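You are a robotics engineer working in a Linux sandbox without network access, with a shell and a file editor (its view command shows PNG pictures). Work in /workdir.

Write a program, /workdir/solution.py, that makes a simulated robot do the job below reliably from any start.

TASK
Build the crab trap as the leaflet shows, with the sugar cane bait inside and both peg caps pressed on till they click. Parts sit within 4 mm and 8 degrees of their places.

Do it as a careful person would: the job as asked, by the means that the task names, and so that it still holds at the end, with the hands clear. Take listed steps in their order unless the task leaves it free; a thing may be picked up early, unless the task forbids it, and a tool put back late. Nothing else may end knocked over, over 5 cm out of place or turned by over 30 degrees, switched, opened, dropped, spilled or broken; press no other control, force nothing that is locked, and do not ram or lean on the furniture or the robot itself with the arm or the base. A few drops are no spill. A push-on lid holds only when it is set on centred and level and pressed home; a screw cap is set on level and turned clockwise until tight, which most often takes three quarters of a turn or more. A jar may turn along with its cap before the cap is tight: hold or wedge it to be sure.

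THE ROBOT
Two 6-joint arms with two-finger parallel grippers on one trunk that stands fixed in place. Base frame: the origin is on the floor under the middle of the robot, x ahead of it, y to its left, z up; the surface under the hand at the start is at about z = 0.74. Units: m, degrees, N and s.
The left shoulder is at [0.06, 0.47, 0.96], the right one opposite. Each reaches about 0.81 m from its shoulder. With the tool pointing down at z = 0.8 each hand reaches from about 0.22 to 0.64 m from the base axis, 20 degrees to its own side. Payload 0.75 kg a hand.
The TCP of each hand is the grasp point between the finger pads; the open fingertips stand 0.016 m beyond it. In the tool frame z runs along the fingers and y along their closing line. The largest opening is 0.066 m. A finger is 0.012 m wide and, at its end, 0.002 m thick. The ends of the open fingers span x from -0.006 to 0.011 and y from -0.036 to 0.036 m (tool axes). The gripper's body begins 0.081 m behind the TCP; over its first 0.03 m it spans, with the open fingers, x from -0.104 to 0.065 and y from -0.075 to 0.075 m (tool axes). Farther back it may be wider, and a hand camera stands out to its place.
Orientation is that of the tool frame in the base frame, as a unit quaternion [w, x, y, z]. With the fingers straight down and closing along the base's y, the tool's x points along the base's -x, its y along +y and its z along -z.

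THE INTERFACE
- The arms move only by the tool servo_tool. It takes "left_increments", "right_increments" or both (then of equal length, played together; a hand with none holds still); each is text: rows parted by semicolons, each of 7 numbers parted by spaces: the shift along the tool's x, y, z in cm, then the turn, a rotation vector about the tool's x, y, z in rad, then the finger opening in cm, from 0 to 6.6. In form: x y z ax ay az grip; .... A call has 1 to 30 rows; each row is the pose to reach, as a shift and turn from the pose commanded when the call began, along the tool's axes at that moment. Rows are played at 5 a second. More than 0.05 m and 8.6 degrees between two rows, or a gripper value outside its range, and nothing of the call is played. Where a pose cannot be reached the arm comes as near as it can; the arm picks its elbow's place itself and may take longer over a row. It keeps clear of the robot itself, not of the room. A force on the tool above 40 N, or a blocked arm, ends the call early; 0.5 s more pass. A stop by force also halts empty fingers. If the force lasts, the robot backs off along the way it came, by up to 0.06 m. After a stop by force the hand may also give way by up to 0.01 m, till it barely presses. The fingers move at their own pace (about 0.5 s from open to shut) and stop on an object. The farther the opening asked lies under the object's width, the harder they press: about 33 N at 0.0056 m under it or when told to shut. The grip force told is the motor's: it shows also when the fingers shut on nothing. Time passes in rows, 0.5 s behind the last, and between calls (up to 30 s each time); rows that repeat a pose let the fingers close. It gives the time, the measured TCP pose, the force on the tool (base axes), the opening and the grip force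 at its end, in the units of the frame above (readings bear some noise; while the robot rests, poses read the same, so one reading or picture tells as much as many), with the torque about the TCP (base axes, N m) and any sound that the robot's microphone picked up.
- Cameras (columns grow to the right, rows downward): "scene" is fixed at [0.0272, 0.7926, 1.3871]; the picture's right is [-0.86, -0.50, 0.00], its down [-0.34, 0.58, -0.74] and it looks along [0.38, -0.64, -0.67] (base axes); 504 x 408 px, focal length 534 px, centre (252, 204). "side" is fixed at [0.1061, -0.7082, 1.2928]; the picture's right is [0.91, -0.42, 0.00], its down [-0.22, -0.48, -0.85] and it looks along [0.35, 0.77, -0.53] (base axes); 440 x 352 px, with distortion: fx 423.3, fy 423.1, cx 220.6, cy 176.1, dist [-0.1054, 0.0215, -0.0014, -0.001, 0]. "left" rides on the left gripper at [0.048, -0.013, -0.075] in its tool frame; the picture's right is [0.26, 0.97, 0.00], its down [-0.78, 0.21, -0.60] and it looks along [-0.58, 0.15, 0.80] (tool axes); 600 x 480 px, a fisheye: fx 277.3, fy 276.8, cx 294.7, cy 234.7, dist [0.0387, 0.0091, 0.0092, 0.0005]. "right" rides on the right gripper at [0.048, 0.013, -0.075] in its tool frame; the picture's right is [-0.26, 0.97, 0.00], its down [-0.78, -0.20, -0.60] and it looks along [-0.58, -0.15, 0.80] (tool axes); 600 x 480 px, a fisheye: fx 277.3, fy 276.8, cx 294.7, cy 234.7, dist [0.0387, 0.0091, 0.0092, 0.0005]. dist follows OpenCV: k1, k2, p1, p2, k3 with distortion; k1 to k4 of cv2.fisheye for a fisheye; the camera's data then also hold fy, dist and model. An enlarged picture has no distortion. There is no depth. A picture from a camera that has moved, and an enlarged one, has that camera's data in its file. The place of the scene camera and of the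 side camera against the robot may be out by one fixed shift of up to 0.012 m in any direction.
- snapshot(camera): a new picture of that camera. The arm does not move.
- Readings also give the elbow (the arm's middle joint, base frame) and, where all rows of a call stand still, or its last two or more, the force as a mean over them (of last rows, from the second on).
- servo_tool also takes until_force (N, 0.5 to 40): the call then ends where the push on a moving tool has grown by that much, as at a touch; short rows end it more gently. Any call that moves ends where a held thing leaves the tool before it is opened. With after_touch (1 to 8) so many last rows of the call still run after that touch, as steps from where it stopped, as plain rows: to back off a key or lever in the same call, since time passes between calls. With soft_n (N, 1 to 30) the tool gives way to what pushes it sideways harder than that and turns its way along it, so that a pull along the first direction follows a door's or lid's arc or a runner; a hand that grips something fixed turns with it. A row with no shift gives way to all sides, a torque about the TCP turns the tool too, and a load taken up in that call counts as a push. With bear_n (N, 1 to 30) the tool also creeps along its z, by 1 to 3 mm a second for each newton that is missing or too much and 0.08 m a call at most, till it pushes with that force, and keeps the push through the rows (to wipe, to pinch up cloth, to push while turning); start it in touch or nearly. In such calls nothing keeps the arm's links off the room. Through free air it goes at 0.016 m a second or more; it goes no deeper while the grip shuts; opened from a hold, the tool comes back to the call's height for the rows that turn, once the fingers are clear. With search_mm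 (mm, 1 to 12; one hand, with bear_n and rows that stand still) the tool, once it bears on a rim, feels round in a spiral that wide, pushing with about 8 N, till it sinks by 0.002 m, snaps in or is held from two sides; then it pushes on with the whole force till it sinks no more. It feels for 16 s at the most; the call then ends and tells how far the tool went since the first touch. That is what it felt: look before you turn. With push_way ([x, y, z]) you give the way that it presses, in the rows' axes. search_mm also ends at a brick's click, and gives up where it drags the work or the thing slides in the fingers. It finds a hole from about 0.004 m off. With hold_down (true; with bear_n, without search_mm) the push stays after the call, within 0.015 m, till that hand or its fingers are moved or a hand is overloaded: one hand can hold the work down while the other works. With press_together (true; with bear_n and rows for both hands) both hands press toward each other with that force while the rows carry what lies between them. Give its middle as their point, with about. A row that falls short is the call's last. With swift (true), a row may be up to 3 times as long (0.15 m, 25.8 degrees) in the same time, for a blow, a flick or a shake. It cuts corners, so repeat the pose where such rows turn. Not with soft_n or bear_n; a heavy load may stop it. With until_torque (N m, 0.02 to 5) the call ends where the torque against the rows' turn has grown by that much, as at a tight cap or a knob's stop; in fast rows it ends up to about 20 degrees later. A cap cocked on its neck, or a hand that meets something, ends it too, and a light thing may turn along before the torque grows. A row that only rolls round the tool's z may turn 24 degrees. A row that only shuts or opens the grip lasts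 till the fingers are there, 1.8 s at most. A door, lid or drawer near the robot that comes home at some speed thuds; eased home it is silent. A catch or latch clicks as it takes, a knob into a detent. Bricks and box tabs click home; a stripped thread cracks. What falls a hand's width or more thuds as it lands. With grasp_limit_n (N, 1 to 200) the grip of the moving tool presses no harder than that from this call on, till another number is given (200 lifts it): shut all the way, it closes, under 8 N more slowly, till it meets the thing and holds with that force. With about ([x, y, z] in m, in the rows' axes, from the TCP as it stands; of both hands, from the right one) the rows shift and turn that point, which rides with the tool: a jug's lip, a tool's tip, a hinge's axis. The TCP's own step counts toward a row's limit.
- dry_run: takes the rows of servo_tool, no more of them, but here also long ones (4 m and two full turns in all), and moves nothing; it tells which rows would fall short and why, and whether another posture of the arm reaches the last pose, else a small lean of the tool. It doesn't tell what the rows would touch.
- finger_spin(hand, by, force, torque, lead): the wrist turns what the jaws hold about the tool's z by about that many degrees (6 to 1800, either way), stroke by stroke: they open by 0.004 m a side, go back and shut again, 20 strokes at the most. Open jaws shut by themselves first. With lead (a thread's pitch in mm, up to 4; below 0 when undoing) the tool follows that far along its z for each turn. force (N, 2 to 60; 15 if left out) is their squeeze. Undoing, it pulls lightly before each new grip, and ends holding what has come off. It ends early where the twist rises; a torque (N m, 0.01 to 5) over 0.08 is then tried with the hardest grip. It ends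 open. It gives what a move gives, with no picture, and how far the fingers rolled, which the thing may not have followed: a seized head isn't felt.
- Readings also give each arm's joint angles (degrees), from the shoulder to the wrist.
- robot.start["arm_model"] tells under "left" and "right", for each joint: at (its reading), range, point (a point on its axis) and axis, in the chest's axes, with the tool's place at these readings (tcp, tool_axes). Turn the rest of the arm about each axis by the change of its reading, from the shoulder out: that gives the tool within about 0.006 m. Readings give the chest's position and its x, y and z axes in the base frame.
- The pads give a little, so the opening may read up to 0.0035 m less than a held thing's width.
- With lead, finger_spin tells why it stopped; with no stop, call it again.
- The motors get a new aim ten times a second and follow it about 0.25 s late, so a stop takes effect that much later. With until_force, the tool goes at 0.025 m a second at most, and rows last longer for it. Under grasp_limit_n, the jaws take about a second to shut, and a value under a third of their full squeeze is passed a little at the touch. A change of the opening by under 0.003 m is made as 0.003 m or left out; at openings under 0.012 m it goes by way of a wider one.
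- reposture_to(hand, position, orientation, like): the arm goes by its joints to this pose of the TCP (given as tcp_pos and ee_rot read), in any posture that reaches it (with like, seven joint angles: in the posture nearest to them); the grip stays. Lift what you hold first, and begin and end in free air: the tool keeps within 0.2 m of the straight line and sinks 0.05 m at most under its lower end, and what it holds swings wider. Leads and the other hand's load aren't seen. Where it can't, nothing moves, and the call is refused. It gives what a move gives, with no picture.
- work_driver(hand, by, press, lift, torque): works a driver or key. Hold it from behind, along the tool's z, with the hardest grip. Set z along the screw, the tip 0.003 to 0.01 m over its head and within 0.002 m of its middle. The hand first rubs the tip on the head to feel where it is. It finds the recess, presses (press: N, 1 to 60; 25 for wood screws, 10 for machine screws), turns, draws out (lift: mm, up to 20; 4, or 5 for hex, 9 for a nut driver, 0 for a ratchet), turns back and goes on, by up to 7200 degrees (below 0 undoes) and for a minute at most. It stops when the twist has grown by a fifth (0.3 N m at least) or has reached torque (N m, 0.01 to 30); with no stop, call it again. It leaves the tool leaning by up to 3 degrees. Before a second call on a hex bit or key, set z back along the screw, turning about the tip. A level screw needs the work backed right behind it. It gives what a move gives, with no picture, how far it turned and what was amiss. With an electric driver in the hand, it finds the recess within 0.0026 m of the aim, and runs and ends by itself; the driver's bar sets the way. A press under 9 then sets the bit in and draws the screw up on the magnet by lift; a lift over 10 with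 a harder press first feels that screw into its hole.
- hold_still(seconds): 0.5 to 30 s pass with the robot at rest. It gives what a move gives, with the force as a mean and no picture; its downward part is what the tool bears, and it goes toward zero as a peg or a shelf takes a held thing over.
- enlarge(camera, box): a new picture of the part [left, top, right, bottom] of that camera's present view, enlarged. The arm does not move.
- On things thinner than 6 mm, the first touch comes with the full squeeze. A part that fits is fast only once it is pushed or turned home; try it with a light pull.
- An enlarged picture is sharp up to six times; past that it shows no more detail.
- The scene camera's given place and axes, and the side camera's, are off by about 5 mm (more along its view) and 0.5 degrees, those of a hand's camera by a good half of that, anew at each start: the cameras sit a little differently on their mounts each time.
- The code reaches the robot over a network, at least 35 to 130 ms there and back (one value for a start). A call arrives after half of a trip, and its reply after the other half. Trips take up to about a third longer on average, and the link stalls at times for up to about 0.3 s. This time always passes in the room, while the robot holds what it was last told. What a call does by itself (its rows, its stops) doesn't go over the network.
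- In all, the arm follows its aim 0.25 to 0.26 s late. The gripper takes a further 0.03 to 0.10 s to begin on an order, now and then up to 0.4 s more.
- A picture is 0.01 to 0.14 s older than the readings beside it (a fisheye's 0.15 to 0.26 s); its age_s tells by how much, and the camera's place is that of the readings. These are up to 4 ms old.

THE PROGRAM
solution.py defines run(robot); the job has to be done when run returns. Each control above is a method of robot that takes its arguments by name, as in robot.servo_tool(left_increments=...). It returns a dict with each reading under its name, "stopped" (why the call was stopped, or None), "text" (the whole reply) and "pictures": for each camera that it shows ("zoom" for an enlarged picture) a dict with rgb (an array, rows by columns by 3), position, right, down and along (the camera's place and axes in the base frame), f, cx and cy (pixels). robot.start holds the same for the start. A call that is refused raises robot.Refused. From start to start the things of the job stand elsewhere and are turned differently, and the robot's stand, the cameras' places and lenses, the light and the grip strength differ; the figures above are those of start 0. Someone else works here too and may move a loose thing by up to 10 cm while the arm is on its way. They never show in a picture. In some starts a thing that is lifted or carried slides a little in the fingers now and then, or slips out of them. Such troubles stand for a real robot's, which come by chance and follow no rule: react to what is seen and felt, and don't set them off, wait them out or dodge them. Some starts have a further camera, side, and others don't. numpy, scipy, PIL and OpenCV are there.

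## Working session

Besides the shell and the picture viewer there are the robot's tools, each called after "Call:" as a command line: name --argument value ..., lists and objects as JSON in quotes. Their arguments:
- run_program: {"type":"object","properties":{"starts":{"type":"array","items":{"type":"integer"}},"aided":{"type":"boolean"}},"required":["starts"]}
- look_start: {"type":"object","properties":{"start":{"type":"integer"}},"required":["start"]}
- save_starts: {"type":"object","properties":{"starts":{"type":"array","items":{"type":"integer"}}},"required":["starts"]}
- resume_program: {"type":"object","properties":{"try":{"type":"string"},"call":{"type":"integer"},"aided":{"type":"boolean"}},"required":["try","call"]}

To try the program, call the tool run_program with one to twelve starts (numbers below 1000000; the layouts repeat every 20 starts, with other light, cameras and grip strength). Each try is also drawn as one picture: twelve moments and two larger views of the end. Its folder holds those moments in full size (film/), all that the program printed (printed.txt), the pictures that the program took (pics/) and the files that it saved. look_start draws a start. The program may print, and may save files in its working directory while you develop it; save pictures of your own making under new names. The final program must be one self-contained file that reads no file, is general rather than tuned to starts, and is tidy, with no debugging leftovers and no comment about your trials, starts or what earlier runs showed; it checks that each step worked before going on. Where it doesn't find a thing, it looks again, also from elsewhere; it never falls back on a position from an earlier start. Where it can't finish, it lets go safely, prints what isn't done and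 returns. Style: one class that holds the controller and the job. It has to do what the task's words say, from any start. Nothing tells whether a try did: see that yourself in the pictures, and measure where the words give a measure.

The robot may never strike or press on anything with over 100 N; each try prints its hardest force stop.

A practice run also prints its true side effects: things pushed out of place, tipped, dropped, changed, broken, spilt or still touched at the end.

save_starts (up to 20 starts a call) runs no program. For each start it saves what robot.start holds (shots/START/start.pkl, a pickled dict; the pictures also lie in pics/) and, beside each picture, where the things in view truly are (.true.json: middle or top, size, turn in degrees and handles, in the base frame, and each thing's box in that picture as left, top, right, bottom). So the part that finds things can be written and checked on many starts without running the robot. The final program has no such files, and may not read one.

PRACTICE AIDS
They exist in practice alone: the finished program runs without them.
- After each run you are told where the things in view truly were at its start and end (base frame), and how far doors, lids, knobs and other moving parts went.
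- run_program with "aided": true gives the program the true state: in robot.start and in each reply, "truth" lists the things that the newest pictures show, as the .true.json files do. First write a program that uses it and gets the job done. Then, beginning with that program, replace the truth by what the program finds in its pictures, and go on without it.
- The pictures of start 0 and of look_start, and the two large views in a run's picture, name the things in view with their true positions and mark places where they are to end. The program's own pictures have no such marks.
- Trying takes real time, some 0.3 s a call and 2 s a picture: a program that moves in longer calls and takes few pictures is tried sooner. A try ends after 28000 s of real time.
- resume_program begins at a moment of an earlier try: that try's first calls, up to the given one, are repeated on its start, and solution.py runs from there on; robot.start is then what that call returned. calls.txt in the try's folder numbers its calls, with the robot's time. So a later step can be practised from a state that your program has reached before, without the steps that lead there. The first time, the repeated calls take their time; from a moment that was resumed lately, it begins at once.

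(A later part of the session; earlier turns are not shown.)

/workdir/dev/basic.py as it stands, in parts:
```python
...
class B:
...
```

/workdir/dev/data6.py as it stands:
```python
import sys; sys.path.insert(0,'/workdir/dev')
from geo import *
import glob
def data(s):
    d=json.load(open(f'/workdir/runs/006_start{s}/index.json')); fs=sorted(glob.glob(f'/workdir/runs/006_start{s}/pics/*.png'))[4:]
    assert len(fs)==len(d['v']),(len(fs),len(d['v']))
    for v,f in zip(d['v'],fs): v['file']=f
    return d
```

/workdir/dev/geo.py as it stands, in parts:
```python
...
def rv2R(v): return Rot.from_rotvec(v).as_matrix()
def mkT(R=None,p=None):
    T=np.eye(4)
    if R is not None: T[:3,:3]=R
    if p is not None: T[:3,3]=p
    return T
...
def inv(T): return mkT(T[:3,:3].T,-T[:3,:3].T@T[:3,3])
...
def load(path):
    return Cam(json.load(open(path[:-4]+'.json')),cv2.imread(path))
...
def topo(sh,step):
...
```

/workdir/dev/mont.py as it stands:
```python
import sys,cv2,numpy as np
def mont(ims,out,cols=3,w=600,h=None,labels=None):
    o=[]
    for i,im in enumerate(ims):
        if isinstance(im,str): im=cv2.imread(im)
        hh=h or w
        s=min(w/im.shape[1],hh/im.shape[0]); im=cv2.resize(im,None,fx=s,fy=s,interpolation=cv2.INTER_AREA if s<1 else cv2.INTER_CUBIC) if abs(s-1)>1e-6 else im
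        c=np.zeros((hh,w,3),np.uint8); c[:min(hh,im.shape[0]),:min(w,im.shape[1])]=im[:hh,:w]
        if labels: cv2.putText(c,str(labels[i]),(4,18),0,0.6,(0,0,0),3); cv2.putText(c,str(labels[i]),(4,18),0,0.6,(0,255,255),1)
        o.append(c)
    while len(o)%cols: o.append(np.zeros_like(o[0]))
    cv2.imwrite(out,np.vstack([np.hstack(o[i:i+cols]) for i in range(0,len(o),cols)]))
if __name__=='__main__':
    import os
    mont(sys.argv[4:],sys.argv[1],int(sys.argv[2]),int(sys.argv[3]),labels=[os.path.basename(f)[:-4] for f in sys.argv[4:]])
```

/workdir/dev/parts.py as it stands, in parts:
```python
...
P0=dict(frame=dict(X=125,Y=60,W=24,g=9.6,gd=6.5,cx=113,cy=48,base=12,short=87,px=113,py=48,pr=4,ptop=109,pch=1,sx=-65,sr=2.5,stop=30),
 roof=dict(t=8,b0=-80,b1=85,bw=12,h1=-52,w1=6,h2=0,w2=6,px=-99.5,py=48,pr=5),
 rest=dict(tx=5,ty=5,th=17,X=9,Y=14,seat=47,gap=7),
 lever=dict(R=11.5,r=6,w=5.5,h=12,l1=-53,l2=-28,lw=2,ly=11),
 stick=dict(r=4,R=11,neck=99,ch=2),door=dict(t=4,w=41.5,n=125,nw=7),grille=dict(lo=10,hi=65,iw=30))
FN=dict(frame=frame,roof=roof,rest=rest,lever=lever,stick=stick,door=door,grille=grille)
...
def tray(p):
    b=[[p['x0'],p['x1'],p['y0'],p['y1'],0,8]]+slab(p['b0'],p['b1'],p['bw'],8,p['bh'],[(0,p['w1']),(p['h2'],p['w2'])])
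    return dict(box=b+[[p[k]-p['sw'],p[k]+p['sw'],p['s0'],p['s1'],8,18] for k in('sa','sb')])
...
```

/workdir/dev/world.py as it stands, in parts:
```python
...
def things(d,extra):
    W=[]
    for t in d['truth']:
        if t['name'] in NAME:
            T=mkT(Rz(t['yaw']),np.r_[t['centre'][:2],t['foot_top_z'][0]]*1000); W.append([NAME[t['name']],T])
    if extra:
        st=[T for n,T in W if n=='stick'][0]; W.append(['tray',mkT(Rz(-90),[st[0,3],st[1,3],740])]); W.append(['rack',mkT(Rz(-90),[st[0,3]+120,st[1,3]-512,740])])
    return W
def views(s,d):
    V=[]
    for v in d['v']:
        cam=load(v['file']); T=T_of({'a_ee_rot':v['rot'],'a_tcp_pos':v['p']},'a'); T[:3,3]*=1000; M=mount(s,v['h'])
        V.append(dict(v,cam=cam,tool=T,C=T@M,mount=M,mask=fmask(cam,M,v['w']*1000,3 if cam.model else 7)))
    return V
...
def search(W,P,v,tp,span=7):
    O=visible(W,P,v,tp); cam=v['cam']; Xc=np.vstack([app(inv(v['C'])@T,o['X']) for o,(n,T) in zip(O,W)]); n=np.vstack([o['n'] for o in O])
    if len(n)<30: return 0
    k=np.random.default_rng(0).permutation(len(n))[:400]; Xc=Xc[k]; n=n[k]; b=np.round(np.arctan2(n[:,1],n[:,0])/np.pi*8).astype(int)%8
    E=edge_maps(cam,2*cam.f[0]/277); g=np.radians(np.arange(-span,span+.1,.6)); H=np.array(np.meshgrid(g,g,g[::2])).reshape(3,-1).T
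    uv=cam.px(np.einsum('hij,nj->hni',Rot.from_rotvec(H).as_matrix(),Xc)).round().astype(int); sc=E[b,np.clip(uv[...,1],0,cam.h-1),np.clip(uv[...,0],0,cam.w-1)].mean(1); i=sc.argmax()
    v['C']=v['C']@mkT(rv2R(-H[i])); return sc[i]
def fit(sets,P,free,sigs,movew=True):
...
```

View /workdir/pics/m.png

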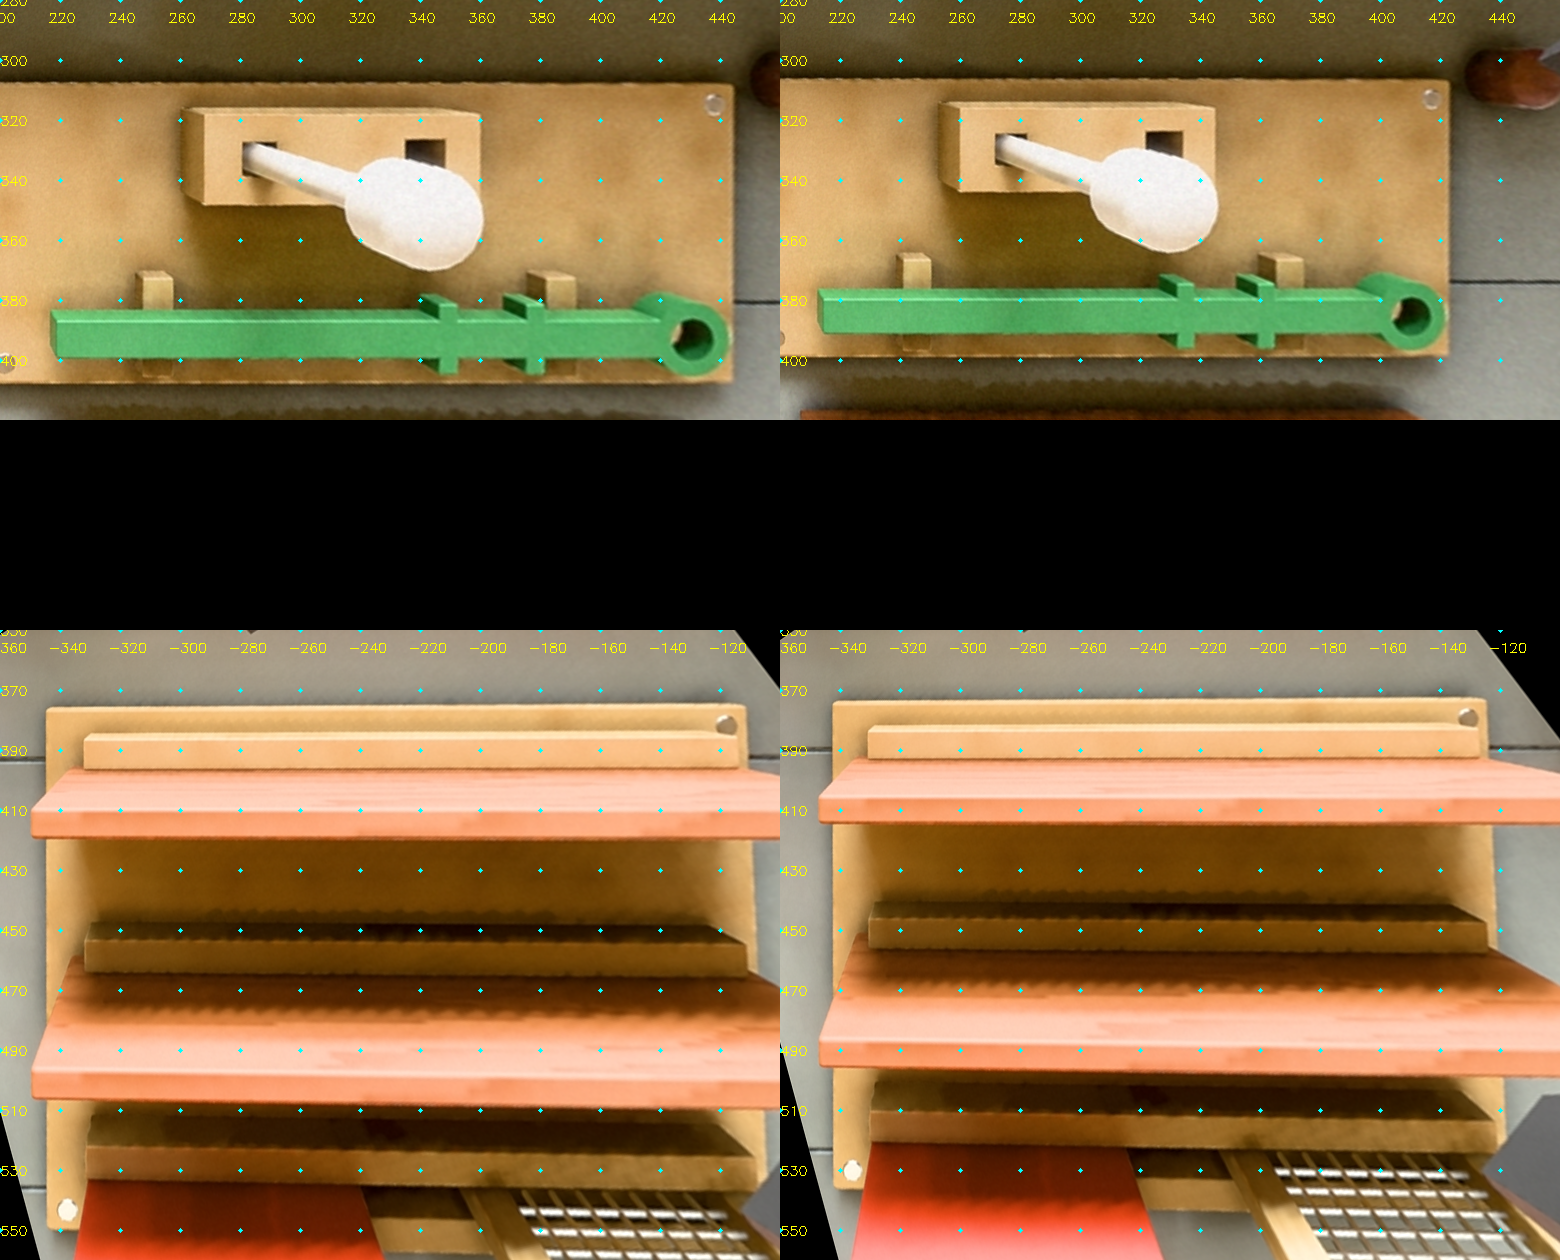

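```bash
cd /workdir; sed -i "s/\[(0,p\['w1'\]),(p\['h2'\],p\['w2'\])\]/[(p['h2'],p['w2']),(0,p['w1'])]/" dev/parts.py; cat >> dev/parts.py <<'E'
P0.update(tray=dict(x0=-167,x1=83,y0=-22,y1=78,b0=-68,b1=16,bw=14,bh=33,w1=5.2,h2=-52,w2=6.2,sa=27,sb=-103,sw=5,s0=39,s1=73),rack=dict(L=115,y0=-88,y1=88,l=100,g=4.75,o=14.75,h=27))
P0['lever'].update(l1=-44,l2=-18,ly=11.5)
E
cat > dev/fit6.py <<'E'
from world import *
P={n:dict(p) for n,p in P0.items()}; tp={n:topo(FN[n](P[n]),5.) for n in P}; sets=[]
for s in(0,4,13):
    d=data(s); W=things(d,1); V=[v for v in views(s,d) if v['kind']!='finger']
    for h in('left','right'):
        U=[v for v in V if v['h']==h and v['kind']!='zoom'][:8]; R=[]
        for v in U:
            C=v['C']; search(W,P,v,tp); R.append(Rot.from_matrix((inv(v['tool'])@v['C']@inv(v['mount']))[:3,:3]).as_rotvec()[2]); v['C']=C
        for v in V:
            if v['h']==h: v['C']=v['tool']@mkT(rv2R([0,0,np.median(R)]))@v['mount']
    prev=None
    for v in V:
        if v['kind']=='zoom': v['C']=prev['C']
        else: v['s']=search(W,P,v,tp,4.2)
        prev=v
    fit([(W,V)],P,[],(5,4,3,2),False)
    sets.append((W,[v for v in V if v['nq']>150]))
fit(sets,P,list(P),(3,2.5,2,2,1.5,1.5,1,1))
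for n in P: print(n,{k:round(float(x),2) for k,x in P[n].items()})
for W,V in sets:
    for v in V: v['cam'].im=None; v['cam'].bgr=None; v['mask']=None
pickle.dump((P,sets),open('fit6.pkl','wb'))
E
cd dev; time python3 fit6.py
```

```text
frame {'X': 124.27, 'Y': 59.0, 'W': 23.67, 'g': 9.17, 'gd': 7.21, 'cx': 112.31, 'cy': 47.25, 'base': 15.04, 'short': 91.25, 'px': 112.5, 'py': 47.18, 'pr': 3.99, 'ptop': 113.59, 'pch': 0.5, 'sx': -64.02, 'sr': 0.77, 'stop': 35.63}
roof {'t': 9.48, 'b0': -76.53, 'b1': 98.63, 'bw': 14.07, 'h1': -48.5, 'w1': 6.35, 'h2': 13.52, 'w2': 5.9, 'px': -98.99, 'py': 47.05, 'pr': 4.17}
rest {'tx': 5.0, 'ty': 5.73, 'th': 20.07, 'X': 8.58, 'Y': 13.93, 'seat': 45.42, 'gap': 7.09}
lever {'R': 11.27, 'r': 6.02, 'w': 5.93, 'h': 11.22, 'l1': -44.6, 'l2': -17.42, 'lw': 2.76, 'ly': 10.63}
stick {'r': 4.62, 'R': 11.16, 'neck': 100.19, 'ch': 3.44}
door {'t': 3.47, 'w': 41.53, 'n': 125.92, 'nw': 7.31}
grille {'lo': 12.53, 'hi': 62.54, 'iw': 30.73}
board {'L': 106.56, 't': 3.16}
cap {'R': 10.25, 'ch': 3.25}
bait {'R': 11.51}
tray {'x0': -167.85, 'x1': 81.91, 'y0': -21.85, 'y1': 78.18, 'b0': -68.16, 'b1': 16.84, 'bw': 13.97, 'bh': 31.7, 'w1': 5.29, 'h2': -51.35, 'w2': 6.2, 'sa': 26.99, 'sb': -103.16, 'sw': 4.88, 's0': 40.78, 's1': 72.89}
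rack {'L': 114.8, 'y0': -85.07, 'y1': 84.52, 'l': 99.8, 'g': 4.42, 'o': 14.65, 'h': 25.54}
real	2m36.224s
user	2m31.956s
sys	0m4.246s
```

```bash
cd /workdir/dev; cat > kin.py <<'E'
from world import *
from scipy.optimize import least_squares
P,sets=pickle.load(open('fit6.pkl','rb'))
def fk(q,s,full=False):
    q=np.radians(q); T=mkT(rv2R([0,0,s*q[0]]),[60,-s*470,960]); F=[T]
    for ax,a,p in(((0,1,0),q[1],(0,0,0)),((0,1,0),q[2],(60,0,300)),((0,0,1),s*q[3],(0,0,200)),((0,1,0),q[4],(0,0,100)),((0,0,1),s*q[5],(0,0,104.7))):
        T=T@mkT(rv2R(np.array(ax)*a),p); F.append(T)
    T=T@mkT(None,[0,0,95])
    return (T,F) if full else T
def err(A,B): D=inv(A)@B; return np.r_[D[:3,3],np.degrees(Rot.from_matrix(D[:3,:3]).as_rotvec())]
if __name__=='__main__':
  for (W,V),s0 in zip(sets,(0,4,13)):
    for h,s in(('left',-1),('right',1)):
        U=[v for v in V if v['h']==h and v['qual']>.55 and v['nq']>500 and v['kind']!='zoom']
        Q=np.array([np.delete(v['q'],2) for v in U]); E=np.array([err(fk(q,s),v['tool']) for q,v in zip(Q,U)])
        print(s0,h,len(U),'fk vs read',E.mean(0).round(2),E.std(0).round(2))
        def res(x): return np.array([err(fk(q+x[:6],s)@mkT(rv2R(np.radians(x[9:12])),x[6:9]),v['C']@inv(v['mount']))/[1,1,1,.2,.2,.2] for q,v in zip(Q,U)])
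        r=least_squares(lambda x:np.r_[res(x).ravel(),x[6:9]/1,x[9:]/.3],np.zeros(12),loss='soft_l1'); R=res(r.x)*[1,1,1,.2,.2,.2]
        print('  off',r.x.round(2),'resid mad',(np.median(np.abs(R),0)*1.48).round(2))
        if s0==0:
            for q,v in zip(Q,U):
                dq=least_squares(lambda x:err(fk(q+x,s),v['C']@inv(v['mount']))/[1,1,1,.2,.2,.2],np.zeros(6)).x; print('    ',v['kind'],q,dq.round(2))
E
python3 kin.py
```

```text
0 left 36 fk vs read [ 0.09  0.21 -0.06 -0.01 -0.04 -0.05] [0.26 0.34 0.32 0.06 0.06 0.06]
  off [-0.58 -0.19  0.18  1.14  0.16  0.65 -0.13  0.16 -0.96  0.04 -0.06 -0.  ] resid mad [0.47 0.49 0.31 0.07 0.1  0.07]
     fish [ 19.9   2.  107.7  -6.6  73.2  94.9] [-1.03  0.09 -0.42  1.38  0.67  0.1 ]
     fish [ 31.2 -10.8 120.8   0.   55.   -8.7] [-0.76 -0.33  0.16  1.33  0.19  0.36]
     rep [ 31.1 -10.9 120.7   0.4  55.3  -9.6] [-0.83 -0.26  0.15  1.39  0.21  0.36]
     rep [ 32.1 -11.8 122.   -0.2  54.9  -8.3] [-0.76 -0.3   0.08  1.35  0.27  0.37]
     fish [ 34.1  21.   69.7  -0.6  88.3 -91.5] [-0.63  0.04 -0.4   1.23  0.55  0.68]
     fish [ 47.6  26.3  64.2  -9.4  99.6 -67. ] [-0.54  0.08 -0.4   1.15  0.58  0.62]
     fish [ 51.1   3.1  97.9 -13.5  82.2 102.2] [-0.65 -0.37  0.12  1.13  0.27  0.41]
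     fish [ 37.9  -5.  105.7  15.6  83.7  54.5] [-0.88 -0.23  0.04  1.22  0.49  0.41]
     fish [ 43.1 -12.6 123.9 -16.6  55.2  81.3] [-0.83 -0.28  0.03  1.34  0.32  0.2 ]
     rep [ 43.  -13.  124.1 -16.5  54.5  81.3] [-0.81 -0.37  0.07  1.34  0.33  0.18]
     rep [ 43.9 -12.4 124.3 -17.   54.6  82.2] [-0.85 -0.31  0.02  1.31  0.38  0.29]
     fish [ 45.1   2.1 103.8   2.8  79.6  42.8] [-0.69 -0.23  0.04  1.17  0.44  0.5 ]
     fish [ 49.3  18.4  84.2  -7.9  86.7 104.3] [-0.59 -0.06 -0.26  1.11  0.56  0.64]
     fish [33.  13.9 87.9 10.  90.  12.6] [-0.71 -0.27  0.12  1.08  0.26  0.54]
     fish [ 44.6  14.   88.2  11.6  69.8 -85.1] [-0.66 -0.19 -0.02  1.25  0.46  0.64]
     fish [51.1 22.2 73.6 11.3 75.8 88.7] [-0.63 -0.26  0.12  1.12  0.25  0.71]
     rep [51.1 22.1 74.  11.4 75.3 88.4] [-0.54 -0.26  0.15  1.09  0.25  0.78]
     rep [51.3 23.3 73.1 11.2 75.5 89. ] [-0.59 -0.23  0.02  1.09  0.32  0.76]
     fish [ 45.9  20.6  83.7 -12.2  65.7   7.9] [-0.6  -0.27  0.3   1.3   0.06  0.47]
     fish [31.2 11.  94.1 -4.4 84.4 56.3] [-0.7  -0.2  -0.03  1.04  0.29  0.52]
     fish [ 26.4  16.2  83.7  12.9  86.8 -45.8] [-0.61 -0.12  0.    1.14  0.39  0.65]
     fish [ 47.4   3.9 102.8 -14.4  69.8 -12.2] [-0.69 -0.35  0.3   1.17  0.01  0.52]
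     fish [ 49.9  37.5  54.2 -19.1  93.6  88.6] [-0.56 -0.15 -0.03  1.07  0.33  0.62]
     rep [ 49.7  37.4  54.4 -18.8  93.5  88.6] [-0.5  -0.13 -0.05  0.99  0.27  0.59]
     rep [ 49.9  39.1  53.2 -19.4  93.9  89.3] [-0.49 -0.11 -0.17  1.08  0.3   0.63]
     fish [ 46.5  27.6  65.7  11.3  86.5 -79.4] [-0.58 -0.06 -0.33  1.22  0.61  0.75]
     fish [ 33.4  33.4  54.8  12.1  99.  -97.1] [-0.58 -0.13 -0.12  1.18  0.39  0.78]
     fish [ 58.6  11.1  95.6 -14.2  76.   54.8] [-0.46 -0.4   0.23  1.02  0.15  0.7 ]
     fish [40.9 20.6 71.  12.4 84.5 85. ] [-0.64 -0.22 -0.03  1.21  0.4   0.65]
     fish [ 63.1  17.6  88.2 -11.4  69.2  29.1] [-0.45 -0.4   0.43  1.04 -0.09  0.87]
     rep [ 62.9  17.3  88.  -11.   69.3  28.1] [-0.44 -0.41  0.46  1.06 -0.06  0.72]
     rep [ 63.   17.7  88.7 -11.2  69.2  28.4] [-0.47 -0.43  0.4   0.98 -0.08  0.82]
     fish [58.6 27.  67.5 -9.2 98.3 81. ] [-0.51 -0.36  0.16  1.04  0.32  0.59]
     fish [59.8 27.  69.8 -6.  94.8 78.3] [-0.55 -0.47  0.3   1.1   0.19  0.64]
     fish [59.8 20.4 84.1 -9.4 87.4 32.1] [-0.49 -0.35  0.18  1.03  0.16  0.79]
     fish [46.1  7.7 94.9  2.5 74.6 -1.6] [-0.67 -0.39  0.32  1.17  0.12  0.56]
0 right 33 fk vs read [-0.02  0.21 -0.12  0.   -0.03  0.05] [0.47 0.25 0.21 0.06 0.06 0.07]
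  off [ 0.36  0.62 -0.9  -1.81  1.7  -4.22 -0.2  -0.08  0.48 -0.05  0.01 -0.  ] resid mad [0.63 0.48 0.48 0.11 0.19 0.13]
     fish [ 39.9  15.6  84.9  -6.1  77.6 -85.3] [ 0.42  0.73 -1.2  -1.71  1.94 -4.24]
     fish [  44.     8.3   96.   -17.7   77.2 -173.4] [ 0.46  0.83 -1.14 -1.93  1.94 -4.17]
     rep [  46.5    8.4   96.5  -19.7   77.9 -173.3] [ 0.4   0.62 -0.8  -1.87  1.64 -4.25]
     rep [  47.     9.8   96.3  -20.1   78.3 -173.1] [ 0.39  0.69 -0.92 -1.89  1.67 -4.32]
     fish [  47.     9.8   96.3  -20.7   78.2 -173.3] [ 0.39  0.72 -1.   -1.79  1.82 -4.37]
     fish [ 62.5  13.3 105.  -30.1  52.9 -29.8] [ 0.24  0.67 -1.   -1.6   1.77 -4.57]
     fish [ 64.2   4.1 123.2 -41.   68.5 -36.7] [ 0.27  0.75 -0.98 -1.81  1.86 -4.26]
     fish [  41.8   -6.1  121.3  -26.2   56.1 -162.5] [ 0.43  0.52 -0.55 -2.07  1.36 -3.83]
     rep [  41.7   -6.8  122.1  -26.    55.7 -162. ] [ 0.29  0.4  -0.48 -1.96  1.28 -4.05]
     rep [  41.    -5.6  121.3  -26.2   55.6 -162.4] [ 0.29  0.43 -0.57 -1.92  1.35 -4.02]
     fish [  35.8   -5.1  116.9   -6.1   51.5 -135.5] [ 0.24  0.56 -0.49 -1.66  1.05 -4.44]
     fish [  50.7    0.1  121.1  -41.    67.8 -139.6] [ 0.28  0.4  -0.47 -2.07  1.41 -3.92]
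     fish [ 60.2   4.8 114.3 -32.2  53.6 -41.5] [ 0.16  0.63 -0.93 -1.63  1.82 -4.52]
     fish [ 56.1   5.3 106.1 -27.6  76.8 -47.5] [ 0.36  0.63 -0.84 -1.87  1.65 -4.28]
     fish [  52.7   -2.   115.6  -56.6   53.1 -146.9] [ 0.39  0.89 -1.05 -1.9   1.87 -4.24]
     rep [  53.    -3.3  116.8  -56.8   53.  -146.3] [ 0.41  0.92 -1.02 -1.91  1.92 -4.12]
     rep [  51.7   -2.2  115.7  -56.5   53.  -148. ] [ 0.48  0.92 -0.94 -2.05  1.89 -4.05]
     fish [ 44.8  -4.9 120.4 -23.7  52.5 -62.9] [ 0.37  0.76 -0.89 -1.88  1.55 -4.21]
     fish [  47.2    0.4  121.7  -49.7   57.3 -123.6] [ 0.49  0.73 -0.65 -2.21  1.63 -3.6 ]
     fish [  43.8  -15.3  135.   -34.3   44.2 -173.5] [ 0.13  0.59 -0.82 -1.78  1.59 -4.42]
     fish [ 30.3  -4.7 108.5 -29.9  54.  -17.4] [ 0.8   0.33 -0.3  -2.45  1.37 -3.07]
     rep [ 30.1  -4.8 109.3 -29.9  54.  -17. ] [ 0.59  0.46 -0.51 -2.18  1.37 -3.51]
     rep [ 29.6  -5.2 108.7 -29.4  53.8 -18.3] [ 0.67  0.29 -0.27 -2.34  1.21 -3.32]
     fish [ 53.   13.  103.4 -51.6  71.4  -9.7] [ 0.29  0.85 -0.99 -1.91  1.61 -4.12]
     fish [ 47.2  12.8  99.9 -49.1  74.5 -42. ] [ 0.41  0.93 -1.18 -1.76  1.88 -4.29]
     fish [ 51.9   6.7 111.7 -44.3  65.8  -2.6] [ 0.24  0.86 -1.1  -1.72  1.73 -4.35]
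     fish [ 55.5   9.9 118.2 -48.3  71.6 -49.9] [ 0.38  0.77 -0.93 -1.97  1.76 -4.02]
     rep [ 56.   10.3 118.9 -48.9  71.8 -49.9] [ 0.28  0.66 -0.86 -1.91  1.67 -4.06]
     rep [ 55.5  10.3 118.5 -48.4  71.5 -50.8] [ 0.36  0.66 -0.83 -1.94  1.74 -4.03]
     fish [ 39.3  13.5 102.2 -22.8  50.9 -29.3] [ 0.37  0.93 -1.24 -1.64  1.92 -4.31]
     fish [ 42.3  31.8  65.1 -39.8  87.3 -91. ] [ 0.08  1.   -1.47 -1.42  1.75 -4.58]
     fish [ 52.4  35.4  64.8 -34.1  89.7 -52.2] [ 0.27  0.89 -1.45 -1.7   1.96 -4.54]
     fish [ 51.5  23.7  89.4 -37.   67.5 -15.1] [ 0.26  0.75 -0.98 -1.8   1.55 -4.24]
4 left 36 fk vs read [ 0.16  0.15 -0.13  0.01 -0.04 -0.05] [0.28 0.38 0.28 0.06 0.06 0.05]
  off [ 0.97 -0.83  1.15 -0.91 -2.43 -0.52  0.33  0.   -1.02  0.1  -0.1   0.  ] resid mad [1.17 1.24 1.12 0.12 0.18 0.08]
4 right 31 fk vs read [-0.03  0.24 -0.03  0.01 -0.02  0.03] [0.49 0.24 0.25 0.06 0.07 0.05]
  off [-0.04 -1.1   1.32  1.76 -2.29  5.46 -0.48  0.32 -1.73  0.11  0.08  0.  ] resid mad [1.06 0.72 1.52 0.16 0.11 0.07]
13 left 36 fk vs read [ 0.12  0.1  -0.03  0.01 -0.03 -0.04] [0.34 0.39 0.31 0.07 0.06 0.06]
  off [-0.17 -0.15  0.02  0.2   0.07 -2.95 -0.19  0.03 -0.53  0.04 -0.06  0.  ] resid mad [0.35 0.42 0.64 0.08 0.08 0.06]
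13 right 32 fk vs read [-0.1   0.24  0.   -0.02 -0.06  0.05] [0.42 0.32 0.21 0.06 0.06 0.07]
  off [-0.25 -0.49  0.76  1.14 -0.78  2.02 -0.32  0.23 -0.8   0.07 -0.11  0.  ] resid mad [0.62 1.18 0.79 0.2  0.19 0.08]
```

```bash
cd /workdir/dev; cat > fric.py <<'E'
from kin import *
def ik(T,q0,s): return least_squares(lambda x:err(fk(x,s),T)*[1,1,1,3,3,3],q0).x
def jac(q,s):
    T,F=fk(q,s,True); ax=[F[0][:3,2]*s,F[1][:3,1],F[2][:3,1],F[3][:3,2]*s,F[4][:3,1],F[5][:3,2]*s]
    return np.array([np.r_[np.cross(a,T[:3,3]-f[:3,3])/1000,a] for a,f in zip(ax,F)]).T
if __name__=='__main__':
  for s0,h,s in((0,'left',-1),(4,'right',1),(13,'left',-1)):
    d=data(s0); prev=None; A=[];B=[];SG=[]
    for v in d['v']:
        if v['h']!=h or v['kind']=='zoom': continue
        q=np.delete(v['q'],2); T=np.array(v['cmd']); T[:3,3]*=1000; qc=ik(T,q,s); tau=jac(q,s).T@np.r_[v['F'],v['Tq']]
        if prev is not None:
            if s0==0 and len(A)<22: print(v['kind'][:3],'move',(qc-prev).round(0),'lag',(qc-q).round(2),'tau',tau.round(2))
            A.append(qc-q);B.append(tau);SG.append(np.sign(qc-prev)*(v['kind']=='fish')*(abs(qc-prev)>3))
        prev=qc
    A=np.array(A);B=np.array(B);SG=np.array(SG)
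    for j in range(6): print(j,'kp Nm/deg %.2f'%np.polyfit(A[:,j],B[:,j],1)[0],'corr %.2f'%np.corrcoef(A[:,j],B[:,j])[0,1],'lag+ %.2f+-%.2f lag- %.2f+-%.2f'%(np.median(A[SG[:,j]>0,j]),A[SG[:,j]>0,j].std(),np.median(A[SG[:,j]<0,j]),A[SG[:,j]<0,j].std()))
E
python3 fric.py
```

```text
fis move [  12.  -12.   13.    7.  -18. -105.] lag [ 0.76 -0.14 -0.04 -0.76  0.27  0.5 ] tau [-0.22  0.08 -1.74 -0.08 -1.22  0.06]
rep move [ 0.  0.  0. -0. -0.  0.] lag [ 0.86 -0.04  0.06 -1.16 -0.03  1.4 ] tau [-0.4  -0.36 -2.73 -0.23 -1.46 -0.04]
rep move [-0. -0. -0.  0.  0. -0.] lag [-0.14  0.86 -1.24 -0.56  0.37  0.1 ] tau [0.28 0.9  2.73 0.19 1.24 0.06]
fis move [  3.  32. -51.  -0.  33. -83.] lag [ 0.51  0.37 -0.36 -0.51 -0.26 -0.1 ] tau [-0.13  0.89  3.47  0.06  2.37  0.12]
fis move [13.  5. -5. -8. 11. 25.] lag [ 0.39  0.29  0.13 -0.12 -0.36  0.62] tau [-0.3   1.16  3.6   0.21  2.35 -0.14]
fis move [  3. -24.  34.  -4. -17. 169.] lag [ 0.38 -0.54  0.47 -0.28  0.17  0.35] tau [ 0.37  0.2  -2.32 -0.13 -1.65 -0.09]
fis move [-14.  -7.   8.  29.   2. -49.] lag [-0.28  0.21  0.19 -0.07  0.18 -0.46] tau [-0.32 -0.13 -2.38  0.16 -1.55  0.05]
fis move [  6.  -7.  19. -33. -29.  28.] lag [ 0.31  0.4   0.5  -0.61 -0.56  0.37] tau [ 0.03  0.05 -1.77 -0.22 -1.02 -0.03]
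rep move [-0.  0.  0.  0. -0. -0.] lag [ 0.41  0.8   0.3  -0.71  0.14  0.37] tau [-0.26 -1.01 -1.38 -0.36 -0.39 -0.08]
rep move [ 0. -0.  0. -0. -0.  0.] lag [-0.49  0.2   0.1  -0.21  0.04 -0.53] tau [ 0.53 -0.04 -2.11  0.   -1.25  0.07]
fis move [  2.  15. -22.  20.  26. -39.] lag [ 0.56  1.11 -1.32 -0.03  0.61 -0.04] tau [ 0.06  0.74  3.11 -0.04  1.58  0.12]
fis move [  4.  16. -19. -11.   7.  62.] lag [ 0.59  0.51 -0.46 -0.35  0.22  0.67] tau [-0.57  0.9   2.87  0.    1.6  -0.08]
fis move [-17.  -4.   3.  18.   3. -93.] lag [-0.15  0.6  -0.72 -0.46  0.16 -0.34] tau [0.62 0.61 2.61 0.04 1.46 0.14]
fis move [ 12.  -0.   1.   2. -21. -98.] lag [ 0.27  0.28  0.23  0.01 -0.18 -0.36] tau [-0.28 -0.22 -0.48 -0.06 -0.25  0.08]
fis move [  7.   8. -15.  -0.   6. 174.] lag [ 0.27  0.33 -0.4  -0.09 -0.17  0.2 ] tau [-0.12  1.15  2.91 -0.32  1.88 -0.09]
rep move [ 0. -0.  0.  0. -0. -0.] lag [ 0.27  0.43 -0.8  -0.19  0.33  0.5 ] tau [ 0.39  1.47  3.7  -0.18  2.26 -0.08]
rep move [ 0.  0. -0. -0.  0.  0.] lag [ 0.07 -0.77  0.1   0.01  0.13 -0.1 ] tau [ 0.05 -0.55 -3.46  0.31 -2.51  0.08]
fis move [ -6.  -3.  11. -24. -10. -81.] lag [-0.28 -0.75  0.79 -0.47 -0.52 -0.15] tau [ 0.66 -0.39 -3.15  0.11 -2.12  0.12]
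fis move [-14.  -9.  10.   8.  19.  49.] lag [-0.01 -0.52  0.32 -0.58  0.08  0.91] tau [ 0.33 -0.35 -2.97 -0.09 -1.97 -0.13]
fis move [  -5.    6.  -11.   17.    2. -103.] lag [-0.01  0.15 -0.35 -0.54 -0.07 -0.15] tau [ 0.37  1.02  3.05 -0.23  1.64  0.14]
fis move [ 21. -12.  19. -27. -17.  34.] lag [ 0.19 -0.03 -0.16 -0.44  0.26  0.33] tau [-0.08 -0.04 -2.49 -0.37 -1.56 -0.09]
fis move [  2.  34. -49.  -5.  24. 101.] lag [-0.16  0.41 -0.64 -0.34  0.36  0.34] tau [-0.59  1.08  3.39  0.19  2.7  -0.09]
0 kp Nm/deg -0.49 corr -0.41 lag+ 0.32+-0.18 lag- -0.11+-0.12
1 kp Nm/deg 0.50 corr 0.34 lag+ 0.33+-0.25 lag- -0.09+-0.45
2 kp Nm/deg -3.99 corr -0.70 lag+ -0.04+-0.42 lag- -0.42+-0.36
3 kp Nm/deg 0.05 corr 0.08 lag+ -0.13+-0.29 lag- -0.31+-0.24
4 kp Nm/deg -0.36 corr -0.05 lag+ 0.08+-0.27 lag- 0.21+-0.37
5 kp Nm/deg -0.16 corr -0.82 lag+ 0.37+-0.21 lag- -0.30+-0.27
0 kp Nm/deg 0.00 corr 0.06 lag+ 9.87+-12.41 lag- -5.57+-10.26
1 kp Nm/deg -0.01 corr -0.46 lag+ 14.40+-16.00 lag- 1.07+-19.87
2 kp Nm/deg -0.01 corr -0.14 lag+ -11.95+-34.26 lag- -38.29+-26.84
3 kp Nm/deg 0.00 corr 0.19 lag+ 54.07+-9.42 lag- 19.24+-20.79
4 kp Nm/deg 0.01 corr 0.10 lag+ 18.85+-14.80 lag- -3.92+-17.26
5 kp Nm/deg -0.00 corr -0.20 lag+ 102.60+-28.87 lag- 81.63+-46.15
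0 kp Nm/deg -0.14 corr -0.10 lag+ 0.26+-0.11 lag- -0.16+-0.10
1 kp Nm/deg 0.30 corr 0.36 lag+ 0.25+-0.20 lag- -0.43+-0.42
2 kp Nm/deg -3.51 corr -0.73 lag+ 0.22+-0.32 lag- -0.30+-0.21
3 kp Nm/deg 0.07 corr 0.12 lag+ -0.10+-0.32 lag- -0.25+-0.13
4 kp Nm/deg 0.61 corr 0.10 lag+ 0.09+-0.15 lag- 0.02+-0.30
5 kp Nm/deg -0.13 corr -0.67 lag+ 0.30+-0.24 lag- -0.30+-0.25
```

```bash
cd /workdir; cat > dev/basic2.py <<'E'
import numpy as np, time, pickle, json
from scipy.spatial.transform import Rotation as Rot
def rv2R(v): return Rot.from_rotvec(v).as_matrix()
def mkT(R=None,p=None):
    T=np.eye(4)
    if R is not None: T[:3,:3]=R
    if p is not None: T[:3,3]=p
    return T
def inv(T): return mkT(T[:3,:3].T,-T[:3,:3].T@T[:3,3])
def fk(q,s,full=False):
    q=np.radians(q); T=mkT(rv2R([0,0,s*q[0]]),[60,-s*470,960]); F=[T]
    for ax,a,p in(((0,1,0),q[1],(0,0,0)),((0,1,0),q[2],(60,0,300)),((0,0,1),s*q[3],(0,0,200)),((0,1,0),q[4],(0,0,100)),((0,0,1),s*q[5],(0,0,104.7))):
        T=T@mkT(rv2R(np.array(ax)*a),p); F.append(T)
    T=T@mkT(None,[0,0,95])
    return (T,F) if full else T
def jac(q,s):
    T,F=fk(q,s,True); ax=[F[0][:3,2]*s,F[1][:3,1],F[2][:3,1],F[3][:3,2]*s,F[4][:3,1],F[5][:3,2]*s]
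    return np.array([np.r_[np.cross(a,T[:3,3]-f[:3,3]),a] for a,f in zip(ax,F)]).T
def ik(T,q,s):
    q=np.array(q,float)
    for _ in range(6):
        A=fk(q,s); q+=np.degrees(np.linalg.solve(jac(q,s),np.r_[T[:3,3]-A[:3,3],Rot.from_matrix(T[:3,:3]@A[:3,:3].T).as_rotvec()]))
    return q
def T_of(r,h):
    q=r[h+"_ee_rot"]; return mkT(Rot.from_quat([q[1],q[2],q[3],q[0]]).as_matrix(),np.array(r[h+"_tcp_pos"])*1000)
DOWN=np.diag([-1.,1,-1])
def pose(p,yaw=0,tilt=0,roll=0):
    return mkT(Rot.from_euler('z',yaw,degrees=True).as_matrix()@DOWN@Rot.from_euler('YX',[tilt,roll],degrees=True).as_matrix(),p)
class B:
    def __init__(s,robot):
        s.r=robot; s.last=robot.start; s.cmd={h:T_of(robot.start,h) for h in('left','right')}; s.g={'left':6.6,'right':6.6}; s.log=[]
    def q(s,h): return np.delete(s.last[h+'_joint angles'],2)
    def rows(s,h,Ts,tag='',grip=None,**kw):
        if grip is not None: s.g[h]=grip
        rows=[]
        for T in Ts:
            D=inv(s.cmd[h])@T; rows.append(list(D[:3,3]/10)+list(Rot.from_matrix(D[:3,:3]).as_rotvec())+[s.g[h]])
        r=s.r.servo_tool(**{h+"_increments":";".join(" ".join("%.5f"%v for v in w) for w in rows)},**kw)
        s.cmd[h]=Ts[-1]; s.last=r; s.note(h,tag,Ts); return r
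    def note(s,h,tag,Ts=None):
        r=s.last; s.log.append(dict(h=h,tag=tag,rows=Ts,cmd=s.cmd[h],T=T_of(r,h),q=s.q(h),t=r['time'],F=r[h+'_force'],Tq=r[h+'_ft_torque'],stopped=r['stopped'],text=r['text']))
    def line(s,A,T,step=30):
        D=inv(A)@T; rv=Rot.from_matrix(D[:3,:3]).as_rotvec(); n=int(max(1,np.ceil(np.linalg.norm(D[:3,3])/step),np.ceil(np.linalg.norm(rv)/0.14)))
        return [A@mkT(rv2R(rv*k/n),D[:3,3]*k/n) for k in range(1,n+1)]
    def go(s,h,T,step=30,hold=0,**kw): return s.rows(h,s.line(s.cmd[h],T,step)+[T]*hold,**kw)
    def wait(s,h,t,tag='wait'): s.last=s.r.hold_still(seconds=t); s.note(h,tag)
E
cat dev/basic2.py > solution.py; cat >> solution.py <<'E'
def run(robot):
    b=B(robot); h='left'; s=-1; rng=np.random.default_rng(0)
    b.go('right',pose([300,-400,1080]),tag='park')
    T0=pose([350,50,980],-20); b.go(h,T0,tag='go'); q0=ik(T0,b.q(h),s)
    for t in(1,2,4): b.wait(h,t)
    for sg in(1,-1):
        for k in list(range(1,9)): b.rows(h,[fk(q0+sg*.2*k,s)],tag='stair')
        for k in list(range(7,-1,-1)): b.rows(h,[fk(q0+sg*.2*k,s)],tag='stair')
    for t in(1,2): b.wait(h,t)
    for n in(1,3,10,25):
        for sg in(1,-1):
            b.go(h,fk(q0+sg*2.5,s),tag='away'); b.rows(h,[fk(q0+sg*2.5*(1-k/n),s) for k in range(1,n+1)] if n>1 else b.line(b.cmd[h],T0),tag='app%d'%n)
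    for amp,n in((1.5,8),(1.5,14),(1,20),(2,14)):
        for sg in(1,-1):
            b.go(h,fk(q0+sg*2.5,s),tag='away'); b.rows(h,[fk(q0-sg*amp*(1-k/n)*(-1)**k,s) for k in range(n+1)],tag='dith%g_%d'%(amp,n))
    for k in range(3):
        b.go(h,fk(q0+rng.uniform(-3,3,6),s),tag='away'); b.go(h,T0,tag='back')
        for i in range(6): b.go(h,b.cmd[h]@inv(T_of(b.last,h))@T0,tag='loop')
    b.go(h,T0,tag='back')
    for k in range(1,16): b.go(h,mkT(None,[0,0,-3*k])@T0,tag='down')
    pickle.dump((q0,T0,b.log),open('log.pkl','wb'))
E
```

```text
(no output)
```

Call:
run_program --starts '[0]'

```text
start 0: the program crashed; ended at 73 s after 57 calls; force stops 0; side effects: none; picture: runs/007_start0/film.png
truly, at the start (base frame, m): trap frame middle [0.402, -0.008, 0.806], turned 19.0 degrees; sugar cane bait middle [0.347, 0.141, 0.76], turned -105.0 degrees; side board middle [0.388, -0.235, 0.785], turned -90.0 degrees; side board middle [0.45, -0.235, 0.785], turned -90.0 degrees; wire grille middle [0.512, -0.177, 0.785], turned 0.0 degrees; trap roof middle [0.49, 0.323, 0.753], turned -90.0 degrees; drop door middle [0.512, -0.293, 0.818], turned 0.0 degrees; lever rest middle [0.258, 0.49, 0.771], turned 63.0 degrees; trap lever middle [0.386, 0.319, 0.764], turned -90.0 degrees; trigger stick middle [0.33, 0.277, 0.807], turned -90.0 degrees; peg cap middle [0.489, 0.124, 0.75], turned 21.0 degrees; peg cap middle [0.307, 0.467, 0.75], turned -88.0 degrees; crab trap leaflet middle [0.669, 0.257, 0.873], turned -90.0 degrees
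truly, at the end (base frame, m): trap frame middle [0.402, -0.008, 0.806], turned 19.0 degrees; sugar cane bait middle [0.347, 0.141, 0.76], turned -105.0 degrees; side board middle [0.388, -0.235, 0.785], turned -90.0 degrees; side board middle [0.45, -0.235, 0.785], turned -90.0 degrees; wire grille middle [0.512, -0.177, 0.785], turned 0.0 degrees; trap roof middle [0.49, 0.323, 0.753], turned -90.0 degrees; drop door middle [0.512, -0.293, 0.818], turned 0.0 degrees; lever rest middle [0.258, 0.49, 0.771], turned 63.0 degrees; trap lever middle [0.386, 0.319, 0.764], turned -90.0 degrees; trigger stick middle [0.33, 0.277, 0.807], turned -90.0 degrees; peg cap middle [0.489, 0.124, 0.75], turned 21.0 degrees; peg cap middle [0.307, 0.467, 0.75], turned -88.0 degrees; mainsail middle [0.566, -0.627, 0.851], turned 90.0 degrees; crab trap leaflet middle [0.669, 0.257, 0.873], turned -90.0 degrees; hummingbird feeder leaflet middle [0.671, -0.167, 0.873], turned 90.0 degrees
Traceback (most recent call last):
  File "solution.py", line 61, in run
    b.go(h,fk(q0+sg*2.5,s),tag='away'); b.rows(h,[fk(q0-sg*amp*(1-k/n)*(-1)**k,s) for k in range(n+1)],tag='dith%g_%d'%(amp,n))
                                        ~~~~~~^^^^^^^^^^^^^^^^^^^^^^^^^^^^^^^^^^^^^^^^^^^^^^^^^^^^^^^^^^^^^^^^^^^^^^^^^^^^^^^^^
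  File "solution.py", line 38, in rows
    r=s.r.servo_tool(**{h+"_increments":";".join(" ".join("%.5f"%v for v in w) for w in rows)},**kw)
Refused: row 1 steps farther than a row can; nothing moved
```

```bash
cd /workdir; cat > dev/showlog.py <<'E'
import sys,glob; sys.path.insert(0,'/workdir/dev')
from basic2 import *
np.set_printoptions(suppress=True,linewidth=200,formatter={'float':lambda x:'%5.2f'%x})
q0,T0,L=pickle.load(open(sys.argv[1],'rb'))
for l in L:
    if l['tag'] in('park','away'): continue
    s=-1 if l['h']=='left' else 1; qc=ik(l['cmd'],q0,s); q=ik(l['T'],q0,s)
    print('%-9s %5.1f c%5.2f'%(l['tag'],l['t'],(qc-q0)[0]),'lag',qc-q,'xyz',np.array2string(l['T'][:3,3]-(T0 if l['tag']=='loop' else l['cmd'])[:3,3],formatter={'float':lambda x:'%4.1f'%x}),np.round(l['F']).astype(int))
E
python3 dev/showlog.py $(ls -d runs/* | tail -1)/log.pkl
```

```text
Traceback (most recent call last):
  File "/workdir/dev/showlog.py", line 4, in <module>
    q0,T0,L=pickle.load(open(sys.argv[1],'rb'))
                        ~~~~^^^^^^^^^^^^^^^^^^
FileNotFoundError: [Errno 2] No such file or directory: 'runs/007_start0/log.pkl'
```

```bash
cd /workdir; sed -i "s/b.go(h,fk(q0+sg\*2.5,s),tag='away'); b.rows(h,\[fk(q0-sg/b.go(h,fk(q0+sg*1.2,s),tag='away'); b.rows(h,[T0,fk(q0-sg*amp,s)]+[fk(q0-sg/; s/((1.5,8),(1.5,14),(1,20),(2,14))/((1.2,8),(1.2,14),(.8,20))/" solution.py
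```

```text
(no output)
```

Call:
run_program --starts '[0]'

```text
start 0: the program ran to its end; ended at 132 s after 107 calls; force stops 0; side effects: none; picture: runs/008_start0/film.png
truly, at the start (base frame, m): trap frame middle [0.402, -0.008, 0.806], turned 19.0 degrees; sugar cane bait middle [0.347, 0.141, 0.76], turned -105.0 degrees; side board middle [0.388, -0.235, 0.785], turned -90.0 degrees; side board middle [0.45, -0.235, 0.785], turned -90.0 degrees; wire grille middle [0.512, -0.177, 0.785], turned 0.0 degrees; trap roof middle [0.49, 0.323, 0.753], turned -90.0 degrees; drop door middle [0.512, -0.293, 0.818], turned 0.0 degrees; lever rest middle [0.258, 0.49, 0.771], turned 63.0 degrees; trap lever middle [0.386, 0.319, 0.764], turned -90.0 degrees; trigger stick middle [0.33, 0.277, 0.807], turned -90.0 degrees; peg cap middle [0.489, 0.124, 0.75], turned 21.0 degrees; peg cap middle [0.307, 0.467, 0.75], turned -88.0 degrees; crab trap leaflet middle [0.669, 0.257, 0.873], turned -90.0 degrees
truly, at the end (base frame, m): trap frame middle [0.402, -0.008, 0.806], turned 19.0 degrees; sugar cane bait middle [0.347, 0.141, 0.76], turned -105.0 degrees; side board middle [0.388, -0.235, 0.785], turned -90.0 degrees; side board middle [0.45, -0.235, 0.785], turned -90.0 degrees; wire grille middle [0.512, -0.177, 0.785], turned 0.0 degrees; trap roof middle [0.49, 0.323, 0.753], turned -90.0 degrees; drop door middle [0.512, -0.293, 0.818], turned 0.0 degrees; lever rest middle [0.258, 0.49, 0.771], turned 63.0 degrees; trap lever middle [0.386, 0.319, 0.764], turned -90.0 degrees; trigger stick middle [0.33, 0.277, 0.807], turned -90.0 degrees; peg cap middle [0.489, 0.124, 0.75], turned 21.0 degrees; peg cap middle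 [0.307, 0.467, 0.75], turned -88.0 degrees; mainsail middle [0.566, -0.627, 0.851], turned 90.0 degrees; crab trap leaflet middle [0.669, 0.257, 0.873], turned -90.0 degrees; hummingbird feeder leaflet middle [0.671, -0.167, 0.873], turned 90.0 degrees
```

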